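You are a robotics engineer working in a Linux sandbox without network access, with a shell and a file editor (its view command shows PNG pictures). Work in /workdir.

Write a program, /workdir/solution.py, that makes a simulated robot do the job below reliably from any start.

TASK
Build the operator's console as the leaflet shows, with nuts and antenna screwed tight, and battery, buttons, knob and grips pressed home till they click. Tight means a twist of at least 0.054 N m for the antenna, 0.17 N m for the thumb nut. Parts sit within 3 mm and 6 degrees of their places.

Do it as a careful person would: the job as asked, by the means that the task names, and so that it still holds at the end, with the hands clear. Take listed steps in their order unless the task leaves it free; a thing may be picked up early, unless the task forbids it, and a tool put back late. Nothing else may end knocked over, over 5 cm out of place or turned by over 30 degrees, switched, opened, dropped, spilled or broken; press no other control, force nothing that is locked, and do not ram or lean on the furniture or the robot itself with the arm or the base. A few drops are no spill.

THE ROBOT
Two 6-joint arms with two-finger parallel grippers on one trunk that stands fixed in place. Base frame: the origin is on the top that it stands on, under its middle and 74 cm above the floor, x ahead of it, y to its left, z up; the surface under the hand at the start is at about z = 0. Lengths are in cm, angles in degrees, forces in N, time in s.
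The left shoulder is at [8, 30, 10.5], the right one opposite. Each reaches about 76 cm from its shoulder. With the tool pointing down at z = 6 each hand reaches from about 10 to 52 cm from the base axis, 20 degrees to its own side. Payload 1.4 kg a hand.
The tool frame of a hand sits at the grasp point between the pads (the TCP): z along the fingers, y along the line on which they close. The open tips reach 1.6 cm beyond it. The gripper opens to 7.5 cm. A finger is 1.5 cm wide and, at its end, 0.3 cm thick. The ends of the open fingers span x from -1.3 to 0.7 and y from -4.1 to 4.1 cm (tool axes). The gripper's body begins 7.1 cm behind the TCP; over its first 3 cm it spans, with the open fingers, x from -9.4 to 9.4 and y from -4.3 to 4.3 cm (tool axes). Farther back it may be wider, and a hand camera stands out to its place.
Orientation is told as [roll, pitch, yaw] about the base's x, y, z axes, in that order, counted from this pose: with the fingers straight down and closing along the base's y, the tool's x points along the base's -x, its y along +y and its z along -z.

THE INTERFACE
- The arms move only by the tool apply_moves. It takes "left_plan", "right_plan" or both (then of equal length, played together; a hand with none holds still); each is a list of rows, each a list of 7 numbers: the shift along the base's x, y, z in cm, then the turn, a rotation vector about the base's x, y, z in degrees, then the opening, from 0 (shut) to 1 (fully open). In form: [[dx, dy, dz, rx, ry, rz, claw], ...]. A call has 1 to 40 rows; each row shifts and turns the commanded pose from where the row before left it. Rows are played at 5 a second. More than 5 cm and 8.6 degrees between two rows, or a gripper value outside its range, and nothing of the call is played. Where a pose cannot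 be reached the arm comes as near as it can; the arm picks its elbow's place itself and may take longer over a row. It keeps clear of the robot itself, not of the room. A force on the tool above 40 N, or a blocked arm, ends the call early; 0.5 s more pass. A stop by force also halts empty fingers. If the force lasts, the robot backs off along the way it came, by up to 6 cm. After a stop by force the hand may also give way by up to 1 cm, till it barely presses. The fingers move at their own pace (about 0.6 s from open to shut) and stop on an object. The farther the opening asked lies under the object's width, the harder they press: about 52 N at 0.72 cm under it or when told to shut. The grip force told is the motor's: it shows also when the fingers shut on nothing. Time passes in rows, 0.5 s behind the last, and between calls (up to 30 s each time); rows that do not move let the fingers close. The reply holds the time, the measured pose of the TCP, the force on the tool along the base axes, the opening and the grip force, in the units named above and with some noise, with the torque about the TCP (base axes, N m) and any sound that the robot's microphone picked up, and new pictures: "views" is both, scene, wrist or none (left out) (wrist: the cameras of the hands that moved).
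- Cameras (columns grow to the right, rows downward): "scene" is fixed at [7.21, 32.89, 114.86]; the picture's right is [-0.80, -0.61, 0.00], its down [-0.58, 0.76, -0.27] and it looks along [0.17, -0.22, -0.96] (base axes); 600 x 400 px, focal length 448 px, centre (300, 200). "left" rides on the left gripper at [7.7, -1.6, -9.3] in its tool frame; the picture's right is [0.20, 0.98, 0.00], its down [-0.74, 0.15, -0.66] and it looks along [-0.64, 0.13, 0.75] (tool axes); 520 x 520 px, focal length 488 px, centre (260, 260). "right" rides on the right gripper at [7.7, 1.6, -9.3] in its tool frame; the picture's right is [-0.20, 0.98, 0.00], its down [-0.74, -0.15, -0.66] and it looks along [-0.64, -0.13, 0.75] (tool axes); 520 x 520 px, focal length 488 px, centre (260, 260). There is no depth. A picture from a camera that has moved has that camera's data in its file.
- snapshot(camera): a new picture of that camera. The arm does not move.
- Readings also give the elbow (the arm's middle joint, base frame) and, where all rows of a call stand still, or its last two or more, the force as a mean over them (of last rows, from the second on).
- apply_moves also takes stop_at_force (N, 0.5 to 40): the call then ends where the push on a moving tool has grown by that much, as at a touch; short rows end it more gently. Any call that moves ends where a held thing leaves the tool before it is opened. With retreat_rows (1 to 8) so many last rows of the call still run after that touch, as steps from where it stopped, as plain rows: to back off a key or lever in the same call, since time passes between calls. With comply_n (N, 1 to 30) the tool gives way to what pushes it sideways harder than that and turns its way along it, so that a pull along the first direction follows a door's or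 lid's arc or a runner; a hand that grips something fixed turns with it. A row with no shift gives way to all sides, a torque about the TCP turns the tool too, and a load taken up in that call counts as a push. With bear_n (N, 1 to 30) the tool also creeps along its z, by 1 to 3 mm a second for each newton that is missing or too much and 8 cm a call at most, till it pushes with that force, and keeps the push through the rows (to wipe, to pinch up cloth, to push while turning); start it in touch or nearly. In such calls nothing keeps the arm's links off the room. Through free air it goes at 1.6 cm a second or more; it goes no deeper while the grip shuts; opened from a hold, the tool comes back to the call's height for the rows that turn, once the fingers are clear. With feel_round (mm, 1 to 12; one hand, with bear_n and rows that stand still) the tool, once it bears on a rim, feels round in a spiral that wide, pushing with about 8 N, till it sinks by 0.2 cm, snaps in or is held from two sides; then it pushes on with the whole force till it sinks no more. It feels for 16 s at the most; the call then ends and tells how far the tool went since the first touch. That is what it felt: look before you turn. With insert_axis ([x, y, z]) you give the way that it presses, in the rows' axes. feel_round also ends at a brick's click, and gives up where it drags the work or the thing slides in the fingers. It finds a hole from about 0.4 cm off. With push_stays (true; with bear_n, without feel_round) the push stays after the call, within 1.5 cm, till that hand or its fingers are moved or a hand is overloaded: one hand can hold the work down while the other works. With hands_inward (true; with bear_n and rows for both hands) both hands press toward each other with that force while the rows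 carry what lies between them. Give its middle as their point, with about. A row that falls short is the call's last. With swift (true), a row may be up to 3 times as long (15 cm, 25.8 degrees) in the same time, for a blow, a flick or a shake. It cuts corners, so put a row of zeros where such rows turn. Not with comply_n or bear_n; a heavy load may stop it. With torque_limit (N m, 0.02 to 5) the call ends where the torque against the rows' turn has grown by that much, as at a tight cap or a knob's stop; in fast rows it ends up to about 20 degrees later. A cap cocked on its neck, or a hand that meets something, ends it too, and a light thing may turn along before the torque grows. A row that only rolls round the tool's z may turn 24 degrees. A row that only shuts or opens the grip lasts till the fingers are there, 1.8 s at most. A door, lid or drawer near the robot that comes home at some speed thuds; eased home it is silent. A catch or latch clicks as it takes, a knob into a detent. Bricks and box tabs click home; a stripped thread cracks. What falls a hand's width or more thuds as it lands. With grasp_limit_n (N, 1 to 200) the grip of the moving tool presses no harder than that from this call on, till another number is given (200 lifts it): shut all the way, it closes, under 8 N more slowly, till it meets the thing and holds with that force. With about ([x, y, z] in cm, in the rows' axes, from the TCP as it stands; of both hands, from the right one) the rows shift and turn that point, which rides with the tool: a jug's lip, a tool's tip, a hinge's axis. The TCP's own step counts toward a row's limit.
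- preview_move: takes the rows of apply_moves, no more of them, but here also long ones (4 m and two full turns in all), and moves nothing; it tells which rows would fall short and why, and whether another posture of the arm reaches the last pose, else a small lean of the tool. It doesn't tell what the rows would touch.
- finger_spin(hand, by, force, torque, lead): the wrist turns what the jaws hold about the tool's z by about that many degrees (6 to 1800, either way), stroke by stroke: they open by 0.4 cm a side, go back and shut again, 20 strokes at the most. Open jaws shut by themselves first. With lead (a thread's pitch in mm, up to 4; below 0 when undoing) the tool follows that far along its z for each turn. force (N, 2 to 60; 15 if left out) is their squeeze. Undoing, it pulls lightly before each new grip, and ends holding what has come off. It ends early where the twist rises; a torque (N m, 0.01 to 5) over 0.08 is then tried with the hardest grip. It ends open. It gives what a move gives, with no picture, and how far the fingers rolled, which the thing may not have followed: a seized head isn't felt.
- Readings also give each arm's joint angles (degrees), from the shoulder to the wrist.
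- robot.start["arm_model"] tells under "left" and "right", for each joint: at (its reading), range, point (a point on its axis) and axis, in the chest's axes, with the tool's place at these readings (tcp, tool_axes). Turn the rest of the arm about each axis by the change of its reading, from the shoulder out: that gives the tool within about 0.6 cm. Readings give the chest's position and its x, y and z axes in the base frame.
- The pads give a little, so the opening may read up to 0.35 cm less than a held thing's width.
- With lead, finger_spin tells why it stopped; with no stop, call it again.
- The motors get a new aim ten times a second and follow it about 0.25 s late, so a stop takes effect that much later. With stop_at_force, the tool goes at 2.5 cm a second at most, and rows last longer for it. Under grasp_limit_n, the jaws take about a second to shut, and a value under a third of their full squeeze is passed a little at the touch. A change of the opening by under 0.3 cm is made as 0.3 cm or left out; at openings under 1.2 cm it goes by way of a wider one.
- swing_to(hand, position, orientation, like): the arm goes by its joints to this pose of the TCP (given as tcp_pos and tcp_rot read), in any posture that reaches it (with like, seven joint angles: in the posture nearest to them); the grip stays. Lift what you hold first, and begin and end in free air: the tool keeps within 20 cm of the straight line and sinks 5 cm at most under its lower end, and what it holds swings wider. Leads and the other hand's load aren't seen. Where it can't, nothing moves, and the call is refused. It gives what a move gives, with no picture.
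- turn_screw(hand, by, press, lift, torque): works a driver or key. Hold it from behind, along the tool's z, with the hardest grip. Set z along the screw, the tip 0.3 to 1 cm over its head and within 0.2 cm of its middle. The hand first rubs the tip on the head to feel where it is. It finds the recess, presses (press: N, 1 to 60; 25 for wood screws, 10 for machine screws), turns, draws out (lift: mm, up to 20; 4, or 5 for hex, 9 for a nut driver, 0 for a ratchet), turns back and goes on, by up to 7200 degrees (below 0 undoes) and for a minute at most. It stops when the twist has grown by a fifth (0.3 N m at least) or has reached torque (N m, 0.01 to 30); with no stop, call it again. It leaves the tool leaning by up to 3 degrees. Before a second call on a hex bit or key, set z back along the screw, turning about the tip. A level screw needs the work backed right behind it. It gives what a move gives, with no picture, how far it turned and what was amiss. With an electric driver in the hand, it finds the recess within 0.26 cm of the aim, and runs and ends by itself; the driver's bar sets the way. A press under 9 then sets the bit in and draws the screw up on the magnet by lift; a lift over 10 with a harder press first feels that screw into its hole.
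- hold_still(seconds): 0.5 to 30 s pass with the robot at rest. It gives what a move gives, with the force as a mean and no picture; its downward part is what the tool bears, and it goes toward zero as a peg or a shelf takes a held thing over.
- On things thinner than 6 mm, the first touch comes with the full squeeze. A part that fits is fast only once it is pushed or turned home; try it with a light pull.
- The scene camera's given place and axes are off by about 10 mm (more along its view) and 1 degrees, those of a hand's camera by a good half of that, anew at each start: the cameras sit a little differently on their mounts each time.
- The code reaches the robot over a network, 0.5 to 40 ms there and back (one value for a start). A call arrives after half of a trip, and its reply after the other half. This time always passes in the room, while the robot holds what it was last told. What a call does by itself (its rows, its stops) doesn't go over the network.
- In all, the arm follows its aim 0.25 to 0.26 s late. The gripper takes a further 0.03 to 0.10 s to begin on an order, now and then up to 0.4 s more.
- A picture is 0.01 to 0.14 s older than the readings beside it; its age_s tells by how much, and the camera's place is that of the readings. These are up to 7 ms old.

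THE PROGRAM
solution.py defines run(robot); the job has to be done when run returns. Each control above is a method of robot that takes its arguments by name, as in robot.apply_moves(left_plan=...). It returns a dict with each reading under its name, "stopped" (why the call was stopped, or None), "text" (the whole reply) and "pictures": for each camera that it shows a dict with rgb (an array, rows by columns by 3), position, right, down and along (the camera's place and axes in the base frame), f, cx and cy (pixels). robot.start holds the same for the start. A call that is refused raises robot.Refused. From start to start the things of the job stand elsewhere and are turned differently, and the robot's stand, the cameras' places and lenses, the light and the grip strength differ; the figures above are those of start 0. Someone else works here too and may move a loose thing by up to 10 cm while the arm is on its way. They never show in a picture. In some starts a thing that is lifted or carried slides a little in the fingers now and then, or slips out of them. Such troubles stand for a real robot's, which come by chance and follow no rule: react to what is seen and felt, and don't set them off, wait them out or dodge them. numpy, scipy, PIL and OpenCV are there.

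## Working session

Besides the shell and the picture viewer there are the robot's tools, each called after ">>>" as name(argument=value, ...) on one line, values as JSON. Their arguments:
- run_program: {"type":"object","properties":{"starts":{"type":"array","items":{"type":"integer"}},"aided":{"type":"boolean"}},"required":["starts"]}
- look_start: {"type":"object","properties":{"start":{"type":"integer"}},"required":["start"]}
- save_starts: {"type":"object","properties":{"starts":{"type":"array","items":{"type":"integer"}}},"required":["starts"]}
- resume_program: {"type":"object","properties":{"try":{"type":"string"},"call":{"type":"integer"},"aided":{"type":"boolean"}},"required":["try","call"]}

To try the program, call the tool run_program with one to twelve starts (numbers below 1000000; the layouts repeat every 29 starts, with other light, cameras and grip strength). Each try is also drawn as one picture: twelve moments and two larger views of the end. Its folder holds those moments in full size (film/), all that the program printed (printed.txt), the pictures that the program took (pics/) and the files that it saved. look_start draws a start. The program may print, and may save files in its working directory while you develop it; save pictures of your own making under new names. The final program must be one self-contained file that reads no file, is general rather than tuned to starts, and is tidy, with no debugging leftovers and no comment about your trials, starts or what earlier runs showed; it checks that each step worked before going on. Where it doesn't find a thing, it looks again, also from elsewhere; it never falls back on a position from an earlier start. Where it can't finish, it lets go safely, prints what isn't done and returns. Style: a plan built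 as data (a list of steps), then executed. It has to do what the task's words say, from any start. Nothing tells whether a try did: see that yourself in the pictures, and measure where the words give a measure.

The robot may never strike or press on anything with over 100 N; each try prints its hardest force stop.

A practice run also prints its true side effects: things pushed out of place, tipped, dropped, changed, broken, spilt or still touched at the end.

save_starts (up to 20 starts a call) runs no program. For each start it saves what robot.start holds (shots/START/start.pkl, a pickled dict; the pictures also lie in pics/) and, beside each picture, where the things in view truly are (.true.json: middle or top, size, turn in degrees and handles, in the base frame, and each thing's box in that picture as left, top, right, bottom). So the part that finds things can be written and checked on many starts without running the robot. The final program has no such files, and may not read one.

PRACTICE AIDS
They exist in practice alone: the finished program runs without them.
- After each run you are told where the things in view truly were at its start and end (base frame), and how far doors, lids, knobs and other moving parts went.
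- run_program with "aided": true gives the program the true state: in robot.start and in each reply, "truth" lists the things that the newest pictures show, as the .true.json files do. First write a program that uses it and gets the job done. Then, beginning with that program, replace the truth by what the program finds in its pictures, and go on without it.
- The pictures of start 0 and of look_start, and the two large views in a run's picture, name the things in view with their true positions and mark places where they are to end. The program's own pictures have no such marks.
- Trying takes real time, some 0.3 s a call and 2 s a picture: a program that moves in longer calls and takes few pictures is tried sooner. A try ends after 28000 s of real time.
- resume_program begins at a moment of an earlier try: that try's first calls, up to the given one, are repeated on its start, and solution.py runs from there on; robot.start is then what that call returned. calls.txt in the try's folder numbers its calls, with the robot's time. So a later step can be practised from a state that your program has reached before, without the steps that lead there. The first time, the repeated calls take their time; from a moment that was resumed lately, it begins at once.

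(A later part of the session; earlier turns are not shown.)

```bash
cd /workdir; cat src/f_hand.py src/d_arm.py
```

```text
NOTCH = 6.0


class Trouble(Exception):
    """Something did not go as planned; the step is taken up again from what is seen."""


class Unreachable(Trouble):
    """The robot has not gone all the way, to keep clear of itself."""


class Arm:
    """One arm. Postures are angles of its links, as they would read without the play of the gears."""

    def __init__(self, robot, world, name):
        self.robot, self.world, self.name = robot, world, name
        self.side = 1 if name == "left" else -1
        self.chain = Chain(robot.start["arm_model"][name], np.array(robot.start["chest position"]))
        self.slots = np.arange(len(ARM_DOUBT)) + (name == "right") * len(ARM_DOUBT)
        self.gain, self.mounted = np.float32([0.87, 0.94, 1.03]), False
        self.pinching = self.held = self.hold = self.felt = self.link = None
        self.lag, self.claw, self.clicked = np.zeros((2, 6)), 1.0, False
        self.read(robot.start)
        self.aim, self.sent = self.q.copy(), self.chain.place(self.q)

    def read(self, reply):
        axes = Rotation.from_euler("xyz", reply[self.name + "_tcp_rot"], degrees=True).as_matrix() @ DOWN
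        angles = np.array(reply[self.name + "_joint angles"])[JOINTS]
        self.q = self.chain.solve(pose(reply[self.name + "_tcp_pos"], axes), angles)[0]
        self.link = self.q if self.link is None else np.clip(self.link, self.q - PLAY, self.q + PLAY)
        self.opening, self.reply = reply[self.name + "_opening"], reply
        self.clicked |= any(sound in str(reply.get("heard")) for sound in ("snap", "click"))
        return reply

    def error(self, q):
        state = self.world.state[self.slots]
        return state[OFFSETS] + state[SLACK] + SAG * self.chain.weight(q)

    def true(self, q):
        return q + self.error(q)

    def stand(self):
        return nudge(self.world.state[self.slots[STAND]])

    def mount(self):
        return MOUNTS[self.name] @ nudge(self.world.state[self.slots[MOUNT]])

    def tool(self, q=None):
        return self.stand() @ self.chain.place(self.true(self.link if q is None else q))

    def camera(self):
        return self.tool() @ self.mount()

    def grip(self):
        """The pose of what the hand holds, in the tool's frame."""
        return self.mount() @ pose(self.felt) @ self.hold

    def posture(self, goal, near=None):
        """The postures that bring the tool to the goals, and how far they stay from the joints' limits."""
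        goal = inv(self.stand()) @ goal
        if near is None:
            away = goal[..., :2, 3] - self.chain.pivots[0, :2]
            near = np.tile([0.0, 15, 85, 65, 90, 0], away.shape[:-1] + (1,))
            near[..., 0] = -np.degrees(np.arctan2(away[..., 1], away[..., 0]))
            near[..., 5] = wrap(np.degrees(np.arctan2(-goal[..., 0, 1], goal[..., 1, 1])) + near[..., 0])
        q, miss = self.chain.solve(goal, near)
        q = wrap(q - self.error(q))
        return q, np.where(miss < 0.02, self.chain.margin(q), -10)

    def play(self, aims, **options):
        """Commands these joint angles, one for each row or more where they lie too far apart."""
        ends = np.array([self.aim, *aims])
        counts = np.ceil(1.08 * strides(self.chain.place(ends))).clip(1).astype(int)
        aims = np.vstack([ends[:1], *(np.linspace(a, b, count + 1)[1:] for a, b, count in zip(ends, ends[1:], counts))])
        for first in range(1, len(aims), 40):
            rows, sent = rows_of(self.sent, self.chain.place(aims[first:first + 40]), self.claw)
            reply = self.read(self.robot.apply_moves(**{self.name + "_plan": rows}, **options))
            self.aim, self.sent = aims[first + len(rows) - 1], sent
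            if reply["stopped"]:
                self.swing(self.q)
                raise Trouble(reply["stopped"])
            if "out of reach" in reply["text"]:
                note("STOPPED", [v for k, v in reply.items() if "out of reach" in k])  #dbg
                self.swing(aims[max(np.abs(aims - self.q).max(1).argmin() - 2, 0)])
                raise Unreachable("the arm cannot get there")
        return reply

    def lead(self, q, way):
        """How far the command has to lead a link that is to move this way."""
        return way * (self.chain.drag(q) + PLAY + np.where(way > 0, self.lag[0], self.lag[1]))

    def move(self, path, pace=0.9, free=True, **options):
        """Moves through postures at a share of full speed and eases into the last."""
        path = np.array([self.link, *path])
        fine = np.vstack([path[:1], *(np.linspace(a, b, 9)[1:] for a, b in zip(path, path[1:]))])
        marks = np.r_[0, np.cumsum(strides(self.chain.place(fine)) + 1e-6)] / pace
        count = int(np.ceil(marks[-1] + 1))
        left = np.arange(count)[::-1]
        left = np.where(left < 2, left ** 2 / 3, left - 0.9).clip(0, marks[-1])
        rows = np.array([np.interp(marks[-1] - left, marks, joint) for joint in fine.T]).T
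        return self.follow(rows, free, **options)

    def follow(self, rows, free=True, extra=0.0, **options):
        """Plays one posture a row. Joints that are to stay are left to their friction."""
        aims, link, turned, offset, way = [], self.link, self.link, self.aim - self.link, np.zeros(6)
        for row in rows:
            moving = np.abs(row - link) > 0.06
            turned = np.where(moving & (np.sign(row - link) != way), link, turned)
            way, link = np.where(moving, np.sign(row - link), way), np.where(moving, row, link)
            aims.append(row + np.where(way == 0, 0.7 * offset, self.lead(row, way)))
        self.link = turned
        reply = self.play(np.array(aims) + extra, **options)
        late = way * (link - self.link) * (np.abs(link - turned) > 0.45)
        note("    late", late, "way", way.astype(int))  #dbg
        if free:
            self.lag += 0.25 * np.clip(late, -0.6, 0.6) * [way > 0, way < 0]
        return reply

    def height(self, point, q=None):
        return carry(self.tool(q), point)[2]

    def ascent(self, q, point):
        """The joints' turns that raise a point of the tool by a centimetre: the shoulder's alone, unless it is near."""
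        motions = self.chain.motions(self.true(q), point)
        share = np.clip((0.85 + unit(motions[1, :3])[2]) / 0.15, 0, 1)
        way = -(1 - share) * np.eye(6)[1] / norm(motions[1, :3]) + share * np.linalg.solve(motions.T, np.eye(6)[2])
        return way / (way @ motions[:, 2])

    def lowered(self, q, point, height):
        """The posture in which a point of the tool has been brought to this height."""
        for _ in range(4):
            q = q + np.clip(height - self.height(point, q), -3, 3) * self.ascent(q, point)
        return q

    def miss(self, goal, point, lever):
        """By how much, across and in yaw at the end of a lever, lowering the shoulder would miss the goal."""
        tool = self.tool(self.lowered(self.link, point, carry(goal, point)[2]))
        yaw = turn_of(goal[:3, :3] @ tool[:3, :3].T)[2]
        return np.r_[(carry(goal, point) - carry(tool, point))[:2], np.radians(yaw) * lever]

    def trim(self, goal, point, lever, tolerance):
        """Takes out a small miss with the wrist. A joint cannot creep, so for a short step it backs off first."""
        joints = [3, 4, 5] if lever else [3, 4]
        for _ in range(4):
            miss = self.miss(goal, point, lever)
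            note("   trim", miss * 10)  #dbg
            if norm(miss) < tolerance:
                return
            motions = self.chain.motions(self.true(self.link), point)
            motions -= motions[:, 2:3] * (self.ascent(self.link, point) @ motions)
            effects = (motions[joints][:, [0, 1, 5]] * [1, 1, np.radians(lever)]).T
            step = np.zeros(6)
            step[joints] = np.linalg.lstsq(effects, miss, rcond=0.03)[0].clip(-3, 3)
            sizes = np.abs(step[joints]) * np.linalg.norm(effects, axis=0)
            step[joints] *= sizes >= min(0.55 * tolerance, sizes.max())
            run = np.sign(step) * np.maximum(np.abs(step), 0.8)
            self.follow([self.link + step - share * run for share in (1, 1, 0.5, 0.15, 0)])

    def load(self, q, point, force):
        """How far the joints have to be commanded beyond a posture to bear down with a force."""
        return self.chain.torques(self.true(q), carry(self.chain.place(self.true(q)), point), -force * UP) / STIFFNESS

    def sink(self, point, height, force=0.0, **options):
        """Brings a point of the tool to a height with the shoulder alone, ready to bear on what it meets."""
        landing = self.lowered(self.link, point, height)
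        landing[1] += self.load(landing, point, force)[1]
        count = int(abs(self.height(point) - self.height(point, landing)) / 0.3) + 2
        return self.follow(np.linspace(self.link, landing, count + 1)[1:], not force, **options)

    def settle(self, point, height, **options):
        """Lowers a point of the tool to a height in free air, again where the shoulder stuck or overshot."""
        aim = height
        for tries in (4, 3, 2, 1, 0):
            reply = self.sink(point, aim, **options)
            error = self.height(point) - height
            note("   settle", error)  #dbg
            if abs(error) < (0.18 if tries else 0.4):
                return reply
            aim = np.clip(aim - 0.6 * error, height - 0.6, height + 0.6)
            if error < 0:
                self.sink(point, height + 1)
        raise Trouble("the hand does not get down")

    def push(self, point, depth, force, **options):
        """Goes straight down by depth and then bears on a point of the tool with a growing force."""
        q = self.posture(pose(-depth * UP) @ self.tool(), self.link)[0]
        load = self.load(q, point, force)
        load += np.clip(q - self.link + load, -1, 1) * self.chain.drag(q)
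        if depth > 0.5:
            self.follow(np.linspace(self.link, q, int(depth / 0.35) + 3)[1:], False)
        return self.play(np.linspace(self.aim, q + load, int(force / 6) + 3)[1:], **options)

    def orbit(self, tool, axis, way):
        """The postures of a tool that turns one way about an upright axis, as far as it can."""
        yaws = way * np.arange(0, 241, NOTCH)
        near = self.link + np.outer(yaws, np.eye(6)[5])
        postures, margins = self.posture(np.array([pose(axis, yaw=yaw) @ pose(-axis) @ tool for yaw in yaws]), near)
        usable = ((margins[1:] > 3) | (np.diff(margins) > 0)) & (np.abs(np.diff(postures, axis=0)).max(1) < 2 * NOTCH)
        return postures[:1 + np.append(usable, False).argmin()]

    def relax(self, **options):
        return self.play(np.linspace(self.aim, self.q, 4)[1:], **options)

    def swing(self, q):
        """Commands a posture outright, which makes the commanded pose known again after a stop."""
        frame = self.chain.place(q)
        angles = Rotation.from_matrix(frame[:3, :3] @ DOWN).as_euler("xyz", degrees=True)
        try:
            self.read(self.robot.swing_to(hand=self.name, position=frame[:3, 3].tolist(), orientation=angles.tolist(),
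                                          like=np.insert(q, 2, 0).tolist()))
        except self.robot.Refused as refusal:
            note("REFUSED", refusal)  #dbg
            q = self.q
        self.aim, self.sent = q, self.chain.place(q)

    def spread(self, opening):
        self.claw, self.pinching = float(np.clip(opening / WIDEST, 0, 1)), None
        return self.play([self.aim], grasp_limit_n=200)

    def pinch(self, thing):
        self.claw, self.pinching = 0.0, thing
        self.play([self.aim], grasp_limit_n=7 if thing.kind.soft else 200)
        if thing.kind.soft:
            self.play([self.aim] * 3)


def rows_of(frame, goals, claw):
    """The rows from a pose through the goals, in hundredths as the robot takes them, and the pose that they lead to."""
    rows = []
    for goal in goals:
        row = np.r_[goal[:3, 3] - frame[:3, 3], turn_of(goal[:3, :3] @ frame[:3, :3].T)].round(2) + 0.0
        frame = pose(frame[:3, 3] + row[:3], turn(row[3:]) @ frame[:3, :3])
        rows.append([*row.tolist(), float(min(claw, 1))])
    return rows, frame


def strides(frames):
    """The steps between poses, in units of the longest row."""
    shifts = np.linalg.norm(np.diff(frames[:, :3, 3], axis=0), axis=1)
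    turns = np.degrees(np.arccos(np.clip(((frames[1:, :3, :3] * frames[:-1, :3, :3]).sum((1, 2)) - 1) / 2, -1, 1)))
    return np.maximum(shifts / 5, turns / 8.6)
# ----------------------------------------------------------------------------------------------
# Arms: kinematics, and joint commands that allow for friction
# ----------------------------------------------------------------------------------------------

JOINTS = [0, 1, 3, 4, 5, 6]
STIFFNESS = np.radians([80.0, 80.0, 80.0, 10.0, 10.0, 10.0])
MASSES = np.triu(np.tile([1.4, 1.0, 0.45, 0.4, 0.7], (6, 1)), -1)
SAG = np.array([0.0, 0.04, 0.0, 0.5, 0.7, 0.0])
PLAY = np.array([0.15, 0.03, 0.0, 0.06, 0.1, 0.17])
MOUNTS = {"left": nudge(np.array([7.73, -1.63, -9.33, -34.32, -27.97, 74.70])),
          "right": nudge(np.array([7.73, 1.63, -9.33, -29.48, -36.25, 96.82]))}


class Chain:
    """The joints of one arm. All methods take one posture or an array of them."""

    def __init__(self, model, chest):
        self.rest, self.range = np.array(model["at"])[JOINTS], np.array(model["range"])[JOINTS]
        self.pivots, self.axes = np.array(model["point"])[JOINTS] + chest, unit(np.array(model["axis"])[JOINTS])
        self.tool = pose(np.add(model["tcp"], chest), turn(turn_of(np.array(model["tool_axes"]).T)))
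        self.twists = np.zeros((6, 4, 4))
        self.twists[:, :3, :3] = np.cross(np.eye(3), self.axes[:, None])
        self.twists[:, :3, 3] = np.cross(self.pivots, self.axes)

    def links(self, q):
        """The tool's pose, and a point on and the direction of each joint's axis."""
        angles = np.radians(q - self.rest)[..., None, None]
        frames = np.eye(4) + np.sin(angles) * self.twists + (1 - np.cos(angles)) * (self.twists @ self.twists)
        for joint in range(1, 6):
            frames[..., joint, :, :] = frames[..., joint - 1, :, :] @ frames[..., joint, :, :]
        pivots = (frames[..., :3, :3] @ self.pivots[:, :, None])[..., 0] + frames[..., :3, 3]
        return frames[..., 5, :, :] @ self.tool, pivots, (frames[..., :3, :3] @ self.axes[:, :, None])[..., 0]

    def place(self, q):
        return self.links(q)[0]

    def solve(self, goal, q, rounds=25):
        """The posture nearest to q that puts the tool at the goal, and by how much it misses."""
        q = np.broadcast_to(q, goal.shape[:-2] + (6,)).copy()
        for _ in range(rounds):
            tool, pivots, axes = self.links(q)
            rest = goal[..., :3, :3] @ tool[..., :3, :3].swapaxes(-1, -2)
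            twist = (rest - rest.swapaxes(-1, -2))[..., [2, 0, 1], [1, 2, 0]]
            twist = unit(twist) * np.arctan2(np.linalg.norm(twist, axis=-1), np.einsum("...ii", rest) - 1)[..., None]
            error = np.concatenate([goal[..., :3, 3] - tool[..., :3, 3], 20 * twist], -1)
            if np.abs(error).max() < 1e-4:
                break
            slopes = np.concatenate([np.cross(axes, tool[..., None, :3, 3] - pivots), 20 * axes], -1)
            step = np.linalg.solve(slopes @ slopes.swapaxes(-1, -2) + 0.3 * np.eye(6), slopes @ error[..., None])
            step = np.degrees(step[..., 0])
            q += step * np.minimum(1, 25 / (np.abs(step).max(-1, keepdims=True) + 1e-9))
        return q, np.abs(error).max(-1)

    def margin(self, q):
        return np.minimum(q - self.range[:, 0], self.range[:, 1] - q).min(-1)

    def motions(self, q, point):
        """How a degree of each joint shifts a point of the tool and turns the tool."""
        tool, pivots, axes = self.links(q)
        return np.c_[np.radians(np.cross(axes, carry(tool, point) - pivots)), axes]

    def torques(self, q, point, force):
        """What a force (N) at a point means for each joint (N m)."""
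        _, pivots, axes = self.links(q)
        return (axes * np.cross(point - pivots, force)).sum(-1) / 100

    def weight(self, q):
        """The torques with which the arm's own weight loads its joints."""
        tool, pivots, axes = self.links(q)
        hand = tool[..., None, :3, :] @ [1.0, 0.0, -10.0, 1.0]
        centres = np.concatenate([(pivots[..., 1:3, :] + pivots[..., 2:4, :]) / 2, pivots[..., 4:, :], hand], -2)
        moments = MASSES @ centres - MASSES.sum(1)[:, None] * pivots
        return (axes * np.cross(moments, -0.0981 * UP)).sum(-1)

    def drag(self, q):
        """How far each joint trails its command."""
        return np.array([0.42, 0.35, 0.4, 0.75, 0.8, 0.9]) + [0, 0.11, 0.12, 0, 0, 0] * np.abs(self.weight(q))
```

```bash
cd /workdir; cat src/g_paths.py src/h_plan.py
```

```text
# ----------------------------------------------------------------------------------------------
# Room to move: the hand as a cloud of balls, everything else as upright boxes with round corners
# ----------------------------------------------------------------------------------------------

PARK = np.array([0.0, -38.0, 112.0, 82.0, 90.0, 0.0])
CRUISE = 8.5
TRUNK = [[0, 0, 0, 5.5, 5.5, 5.5, -1, 13], [0, 0, 0, 4, 4, 4, -1, 200],
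         *([6, y, 0, 3.4, 10.2, 1, -1, 2] for y in (-30, 30)), *([6, y, 0, 4, 4, 4, -1, 15] for y in (-30, 30))]
FEET = np.array([[6, 30], [6, -30], [0, 0]])


def feet_near(frame):
    """The ways from a pose to those feet of the arms and the trunk that a hand there might meet."""
    return [way for way in FEET - frame[:2, 3] if norm(way) < 20]


def between(a, b, spacing):
    return np.linspace(a, b, int(np.linalg.norm(np.subtract(b, a), axis=-1).max() / spacing) + 2)


def finger_cloud():
    rings = np.vstack([between(a, b, 0.9)[:-1] for a, b in zip(FINGER, FINGER[1:])])
    return np.vstack([between(ring[a], ring[b], 0.7) for ring in rings for a, b in ((0, 1), (3, 2))])


def body_cloud():
    under = [(x, y, -7.9, 0.8) for x in np.linspace(-8.7, 8.7, 14) for y in np.linspace(-3.7, 3.7, 7)]
    sides = [(x, y, -10.5, 2.3) for x in np.linspace(-7.6, 7.9, 6) for y in (-2.5, 2.5)]
    return np.array(under + sides + [(-4.4, 0, -14, 5.5)])


FINGER_CLOUD, BODY_CLOUD = finger_cloud(), body_cloud()


def hand_cloud(opening):
    one = np.c_[FINGER_CLOUD + [0, opening / 2, 0], np.zeros(len(FINGER_CLOUD))]
    return np.vstack([one, one * [1, -1, 1, 1], BODY_CLOUD])


def part_cloud(kind, frame):
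    """The sides and the underside of a part."""
    points = []
    for rings, _ in kind.bulk:
        rings = rings[:, ::2] if rings.shape[1] > 12 and np.ptp(rings[0], axis=0).max() < 5 else rings
        lines = [*zip(rings[0], rings[-1]), *zip(rings[0], np.roll(rings[0], 1, 0)), *zip(rings[0], rings[0, ::-1])]
        points += [between(a, b, 1.0) for a, b in lines]
    points = np.unique((np.vstack(points) / 0.3).round(), axis=0) * 0.3
    return np.c_[carry(frame, points), np.zeros(len(points))]


def boxes_of(kind, ground, rest):
    """Rows of x, y, yaw, half length, half width, corner radius, bottom and top."""
    rows = []
    for rings, _ in kind.bulk:
        points = carry(rest, rings.reshape(-1, 3))
        low, high = points.min(0), points.max(0)
        half, middle = (high - low)[:2] / 2, (high + low) / 2
        corner = (half.sum() - np.abs(points - middle)[:, :2].sum(1).max()) / (2 - np.sqrt(2))
        rows.append([*carry(ground, middle)[:2], yaw_of(ground), *half, min(corner, *half), -1, high[2]])
    return rows


class Room:
    """What an arm has to keep clear of."""

    def __init__(self, arm, wall, but=None):
        self.arm, world = arm, arm.world
        self.boxes = [*TRUNK, [0, wall + 50, 0, 200, 50, 0, -1, 200], [8, -30 * arm.side, 0, 22, 7, 5, 14, 50]]
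        for thing in world.things:
            if thing.known and thing is not but:
                self.boxes += boxes_of(thing.kind, world.ground(thing), thing.rest)

    def gaps(self, balls, table=True, boxes=None):
        """How far each ball (x, y, z, radius) stays from everything, up to 3 cm."""
        flat = balls.reshape(-1, 4).astype(np.float32)
        x, y, z, radius = np.ascontiguousarray(flat.T)
        gaps = np.minimum(z - radius, 3) if table else np.full(len(z), 3.0)
        low, high = (flat[:, :3] - flat[:, 3:]).min(0) - 3, (flat[:, :3] + flat[:, 3:]).max(0) + 3
        for cx, cy, yaw, length, width, corner, bottom, top in boxes or self.boxes:
            cos, sin = np.cos(np.radians(yaw)), np.sin(np.radians(yaw))
            dx, dy = abs(cos) * length + abs(sin) * width, abs(sin) * length + abs(cos) * width
            if cx + dx < low[0] or cx - dx > high[0] or cy + dy < low[1] or cy - dy > high[1] or top < low[2]:
                continue
            near = np.flatnonzero((np.abs(x - cx) - radius < dx + 3) & (np.abs(y - cy) - radius < dy + 3)
                                  & (z - radius < top + 3))
            u = np.abs((x[near] - cx) * cos + (y[near] - cy) * sin) - length + corner
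            v = np.abs((y[near] - cy) * cos - (x[near] - cx) * sin) - width + corner
            side = np.hypot(u.clip(0), v.clip(0)) + np.maximum(u, v).clip(None, 0) - corner
            over = np.maximum(z[near] - top, bottom - z[near])
            gap = np.hypot(side.clip(0), over.clip(0)) + np.maximum(side, over).clip(None, 0)
            gaps[near] = np.minimum(gaps[near], gap - radius[near])
        return gaps.reshape(balls.shape[:-1])

    def balls(self, postures, cloud):
        tool, pivots, _ = self.arm.chain.links(self.arm.true(postures))
        tool, pivots = self.arm.stand() @ tool, carry(self.arm.stand(), pivots)
        points = cloud[:, :3] @ tool[:, :3, :3].swapaxes(1, 2) + tool[:, None, :3, 3]
        points = np.concatenate([points, pivots[:, 2:5], (pivots[:, 2:3] + pivots[:, 3:4]) / 2], 1)
        radii = np.broadcast_to(np.r_[cloud[:, 3], 6, 5, 4.5, 5][:, None], points.shape[:2] + (1,))
        return np.concatenate([points, radii], 2)

    def clearance(self, postures, cloud, table=True):
        return self.gaps(self.balls(postures, cloud), table).min(1) if len(postures) else np.zeros(0)

    def retreat(self, tools, rise):
        """The shifts that take tools up by rise and, close to the arm's foot, away from that between the jaws."""
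        away = (tools[..., :3, 3] - self.arm.chain.pivots[0]) * [1, 1, 0]
        free = unit(np.cross(tools[..., :3, 1], UP))
        run = np.clip(17 - np.linalg.norm(away, axis=-1, keepdims=True), 0, max(rise - 1.5, 0))
        return UP * rise + run * free * (free * unit(away)).sum(-1, keepdims=True)

    def permits(self, tool, opening):
        """Asks the robot whether it finds the way down to a pose clear of its own body."""
        arm = self.arm
        down = self.column(arm.posture(tool)[0], 7)[::-1]
        frames = arm.chain.place(np.vstack([np.linspace(arm.aim, down[0], 9)[1:-1], down]))
        rows = rows_of(arm.sent, frames, opening / WIDEST)[0]
        return "fall short" not in arm.robot.preview_move(**{arm.name + "_plan": rows})["text"]

    def risk(self, tool, opening):
        """What it costs that the hand comes close to the robot's own body at a pose."""
        cost = np.inf
        for spare, price in ((0.4, 4.0), (1.3, 0.0)):
            if not all(self.permits(pose([*spare * unit(way), -0.2]) @ tool, opening) for way in feet_near(tool)):
                break
            cost = price
        return cost

    def column(self, q, height):
        """Postures above q, a centimetre apart; where the wrist is at its end the tool tips over."""
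        arm, count = self.arm, int(np.ceil(max(height, 0.01)))
        tool = arm.tool(q)
        goals = np.array([pose(self.retreat(tool, rise)) @ tool for rise in np.linspace(0, height, count + 1)])
        postures, margins = arm.posture(goals, q)
        postures[0] = q
        for number in range(1, count + 1):
            if margins[number] < 2 or np.abs(postures[number] - postures[number - 1]).max() > 9:
                postures[number], margins[number + 1:] = postures[number - 1], 0
                slopes = arm.chain.motions(postures[number], PAD)[:3, :3]
                shift = goals[number, :3, 3] - goals[number - 1, :3, 3]
                postures[number, :3] += np.linalg.solve(slopes @ slopes.T + 3e-4 * np.eye(3), slopes @ shift)
        return postures

    def route(self, start, goal, cloud, level=0.0):
        """A way up, across and down again, as low as it can be but not under level; None if there is none."""
        lows = [(ball[:, 2] - ball[:, 3]).min() for ball in self.balls(np.array([start, goal]), cloud)]
        for top in np.arange(max(level, min(lows)), max(22, min(lows) + 1), 1.5):
            up, down = self.column(start, max(top - lows[0], 0)), self.column(goal, max(top - lows[1], 0))
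            count = int(4 * strides(self.arm.chain.place(np.linspace(up[-1], down[-1], 6))).sum()) + 2
            across = np.linspace(up[-1], down[-1], min(count, 60))
            balls = self.balls(across, cloud)
            if (balls[..., 2] - balls[..., 3]).min() > level - 0.5 and self.gaps(balls).min() > 1.2:
                return [*up[1:], *down[::-1]]
        return None

    def viewpoint(self, spot, distance):
        """A posture from which the hand's camera looks down on a spot as steeply as it can."""
        arm = self.arm
        views = [(slant, turn([0, 0, bearing]) @ turn([0, slant, 0]) @ turn([0, 0, roll]) @ DOWN)
                 for slant in (0, 12, 24, 36) for bearing in range(0, 360 if slant else 1, 45)
                 for roll in range(0, 360, 30)]
        cameras = np.array([pose(spot - axes @ [0, -0.08 * distance, distance], axes) for _, axes in views])
        postures, margins = arm.posture(cameras @ inv(arm.mount()))
        costs = np.array([slant for slant, _ in views]) + 0.08 * np.abs(postures - arm.link).max(1)
        usable = np.flatnonzero(margins > 4)
        balls = self.balls(postures[usable], hand_cloud(WIDEST)[::3]) if len(usable) else np.zeros((0, 1, 4))
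        usable = usable[(self.gaps(balls).min(1) > 2.9) & (balls[..., 2].min(1) > CRUISE)] if len(usable) else usable
        return postures[usable[costs[usable].argmin()]] if len(usable) else None
# ----------------------------------------------------------------------------------------------
# The plan, in the leaflet's order
# ----------------------------------------------------------------------------------------------

# A part goes onto a base at a place in the console; its underside first meets that at entry and ends at seat.
# A wide part has to pass other things closely before that, from the height gate on.
Step = namedtuple("Step", "part base place entry seat action gate", defaults=[0.0])

PLAN = [
    *[Step("joystick module", "case", at, POCKET, FLOOR, "lay") for at in STICKS],
    Step("radio module", "case", RADIO, POCKET, FLOOR, "lay"),
    Step("battery", "case", BATTERY, POCKET, FLOOR, "press"),
    Step("circuit board", "case", (0, 0), 2.1, STANDOFF, "lay", RIM),
    Step("face panel", "case", (0, 0), STUD, RIM, "lay", STICK),
    *[Step("thumb nut", "case", at, STUD, FACE, "screw") for at in STUDS],
    Step("antenna", "radio module", RADIO, STEM, 4.5, "screw"),
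    *[Step(name + " button", "circuit board", at, STEM, 4.6, "press") for name, (_, at) in KEYS.items()],
    Step("stop button", "circuit board", STOP, STEM, 4.6, "press"),
    Step("dial knob", "circuit board", DIAL, STEM, 4.5, "press"),
    *[Step("dust boot", "joystick module", at, STICK, FACE, "lay") for at in STICKS],
    *[Step("ball grip", "joystick module", at, STICK, 7.0, "press") for at in STICKS],
]


# ----------------------------------------------------------------------------------------------
# Choosing a hand and a grip, and a place to set a part down where no single grip will do
# ----------------------------------------------------------------------------------------------

LEANS = np.array([0, 8, -8, 16, -16, 25, -25, 35, -35, 45, -45])
LEAN_COST = {"lay": 0.08, "press": 0.25, "screw": 1e3}
RELAY_COST = 9.0
GAPES, LET_GO = (1.8, 1.0), 0.8
Grip = namedtuple("Grip", "arm tool width opening")


def grips_of(kind):
    """Poses of the tool on a part, and the part's width there, as (like turns, unlike turns, leans) arrays."""
    yaws = np.arange(0, 360, 90 if kind.period else 15).reshape(-1, max(kind.period // 90, 1))
    levels = np.maximum(kind.level, 0.8 + 0.5 * np.sin(np.radians(np.abs(LEANS))))
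    tools = np.array([[pose(UP * level, turn([0, 0, yaw]) @ turn([0, -lean, 0]) @ DOWN) @ pose(-PAD)
                       for lean, level in zip(LEANS, levels)] for yaw in yaws.ravel()]).reshape(*yaws.shape, -1, 4, 4)
    widths = np.array(kind.widths)[yaws // 90 % len(kind.widths)]
    return tools, np.broadcast_to(widths[..., None], tools.shape[:3])


def rate(room, tools, openings, rise, spare=0.12):
    """The costs of working at these poses of the tool, coming straight down from rise above them."""
    arm, flat = room.arm, tools.reshape(-1, 4, 4)
    openings, costs = np.broadcast_to(openings, tools.shape[:-2]).ravel(), np.full(len(flat), np.inf)
    postures, margins = arm.posture(flat)
    least = 1.5 + 12 * spare
    usable = np.flatnonzero(margins > least)
    if len(usable):
        margins[usable] = np.minimum(margins[usable], arm.posture(pose(UP * rise) @ flat[usable], postures[usable])[1])
        usable = usable[margins[usable] > least]
    for opening in np.unique(openings[usable]):
        chosen = usable[openings[usable] == opening]
        balls = room.balls(postures[chosen], hand_cloud(opening))
        shifts = [np.pad(room.retreat(flat[chosen], height), ((0, 0), (0, 1)))[:, None] for height in (0, 1.5, 4)]
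        gaps = np.min([room.gaps(balls + shift, table=False).min(1) for shift in shifts], axis=0)
        sight = np.degrees(np.arccos(-(flat[chosen] @ arm.mount())[:, 2, 2]))
        cost = 25 / margins[chosen] + 8 * (1 - gaps).clip(0) ** 2 + (sight - 45).clip(0) / 5
        costs[chosen] = np.where(np.minimum(gaps, (balls[..., 2] - balls[..., 3]).min(1)) > spare, cost, np.inf)
    return costs.reshape(tools.shape[:-2])


def free_places(room, kind, arms, near):
    """Free places on the table for a thing, those first that suit these arms."""
    frames = np.array([pose([x, y, 0], yaw=yaw) for x in range(13, 50, 2) for y in range(-48, 49, 2)
                       for yaw in range(0, kind.period or 1, 30)])
    spots = frames[:, :2, 3]
    strain = sum(((np.linalg.norm(spots - arm.chain.pivots[0, :2], axis=1) - 33) / 6) ** 2 for arm in arms)
    strain += np.linalg.norm(spots - near, axis=1) / 20
    length, width = kind.shape.corners[:, :2, None].max(0)
    cloud = np.array([(*x, *y, 0.3) for x in between(-length, length, 2) for y in between(-width, width, 2)])
    chosen = []
    for frame in frames[strain.argsort()]:
        if all(norm(frame[:2, 3] - other[:2, 3]) > 3.5 or abs(yaw_of(inv(frame) @ other)) > 20 for other in chosen):
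            gap = room.gaps(np.c_[carry(frame, cloud), np.zeros(len(cloud))], table=False).min()
            if gap > (1.6 if kind.shape.size > 10 else 2.2):
                chosen.append(frame)
                yield frame


class Planner:
    """The cheapest way for a loose thing to a seat: its cost, the grip and, if it needs one, a relay on the table."""

    def __init__(self, rooms, thing, seat, step, gape):
        self.rooms, self.thing, self.gape, self.asked, kind = rooms, thing, gape, set(), thing.kind
        self.tools, self.widths = grips_of(kind)
        self.frame = rooms[0].arm.world.frame(thing)
        rise = max(step.entry + 1, step.gate) - step.seat
        self.drops = np.array([rate(room, seat @ self.tools, self.widths + LET_GO, rise) for room in rooms]).min(1)
        self.drops = self.drops * (2 if kind.tight else 1) + LEAN_COST[step.action] * np.abs(LEANS)
        self.picks = self.takes(self.tools)
        self.cost, self.grip = self.pair(self.picks, self.drops, self.tools, True)
        self.relay = None
        if self.cost > self.drops.min() + RELAY_COST + 3:
            self.seek_relay(*self.awkward_picks())

    def on_table(self, frame, tools):
        return np.array([rate(room, frame @ tools, self.widths + self.gape, 1.5) for room in self.rooms])

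    def takes(self, tools):
        """The costs of taking the thing where it is; grips like those that have failed cost more."""
        costs = self.on_table(self.frame, tools)
        for side, axes in self.thing.failures:
            costs[side] += 5 * (((self.frame @ tools)[..., :3, :3] * axes).sum((-1, -2)) > 2.85)
        return costs

    def awkward_picks(self):
        """Where the hand has no room to take a thing squarely, it tilts across its jaws."""
        anywhere = np.zeros(self.drops.shape)
        choices = [(self.pair(self.picks, anywhere, self.tools, True)[0], self.picks, self.tools)]
        for tilt in (9, -9, 16, -16) if choices[0][0] > 7 else ():
            tools = pose(UP * 0.025 * abs(tilt)) @ self.tools @ pose(PAD, turn([tilt, 0, 0])) @ pose(-PAD)
            picks = self.takes(tools) + 3 + 0.25 * abs(tilt)
            choices.append((self.pair(picks, anywhere, tools, True)[0], picks, tools))
        return min(choices, key=lambda choice: choice[0])[1:]

    def pair(self, picks, drops, tools, ask=False):
        """The best grip for both ends of a carry. The robot may be asked whether its body leaves room for it."""
        while True:
            totals = picks + drops[:, None] + 0.03 * np.abs(LEANS)
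            best = np.unravel_index(totals.argmin(), totals.shape)
            room, tool, width = self.rooms[best[0]], tools[best[1:]], self.widths[best[1:]]
            if not ask or np.isinf(totals[best]) or (room, tool.tobytes()) in self.asked:
                return totals[best], Grip(room.arm, tool, width, width + self.gape)
            self.asked.add((room, tool.tobytes()))
            picks[best] += room.risk(self.frame @ tool, width + self.gape)

    def seek_relay(self, picks, tools):
        least = picks.min() + self.drops.min() + RELAY_COST
        arms = [self.rooms[costs.reshape(2, -1).min(1).argmin()].arm for costs in (picks, self.drops)]
        places = free_places(self.rooms[0], self.thing.kind, arms, self.frame[:2, 3])
        for count, frame in zip(range(60 if np.isfinite(least) else 0), places):
            there = self.on_table(frame, self.tools)
            first, grip = self.pair(picks, there.min(1), tools, True)
            cost = first + self.pair(there, self.drops, self.tools)[0] + RELAY_COST - 4
            if cost < self.cost:
                self.cost, self.grip, self.relay = cost, grip, frame
            if self.cost < least + 0.3 * count:
                return
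```

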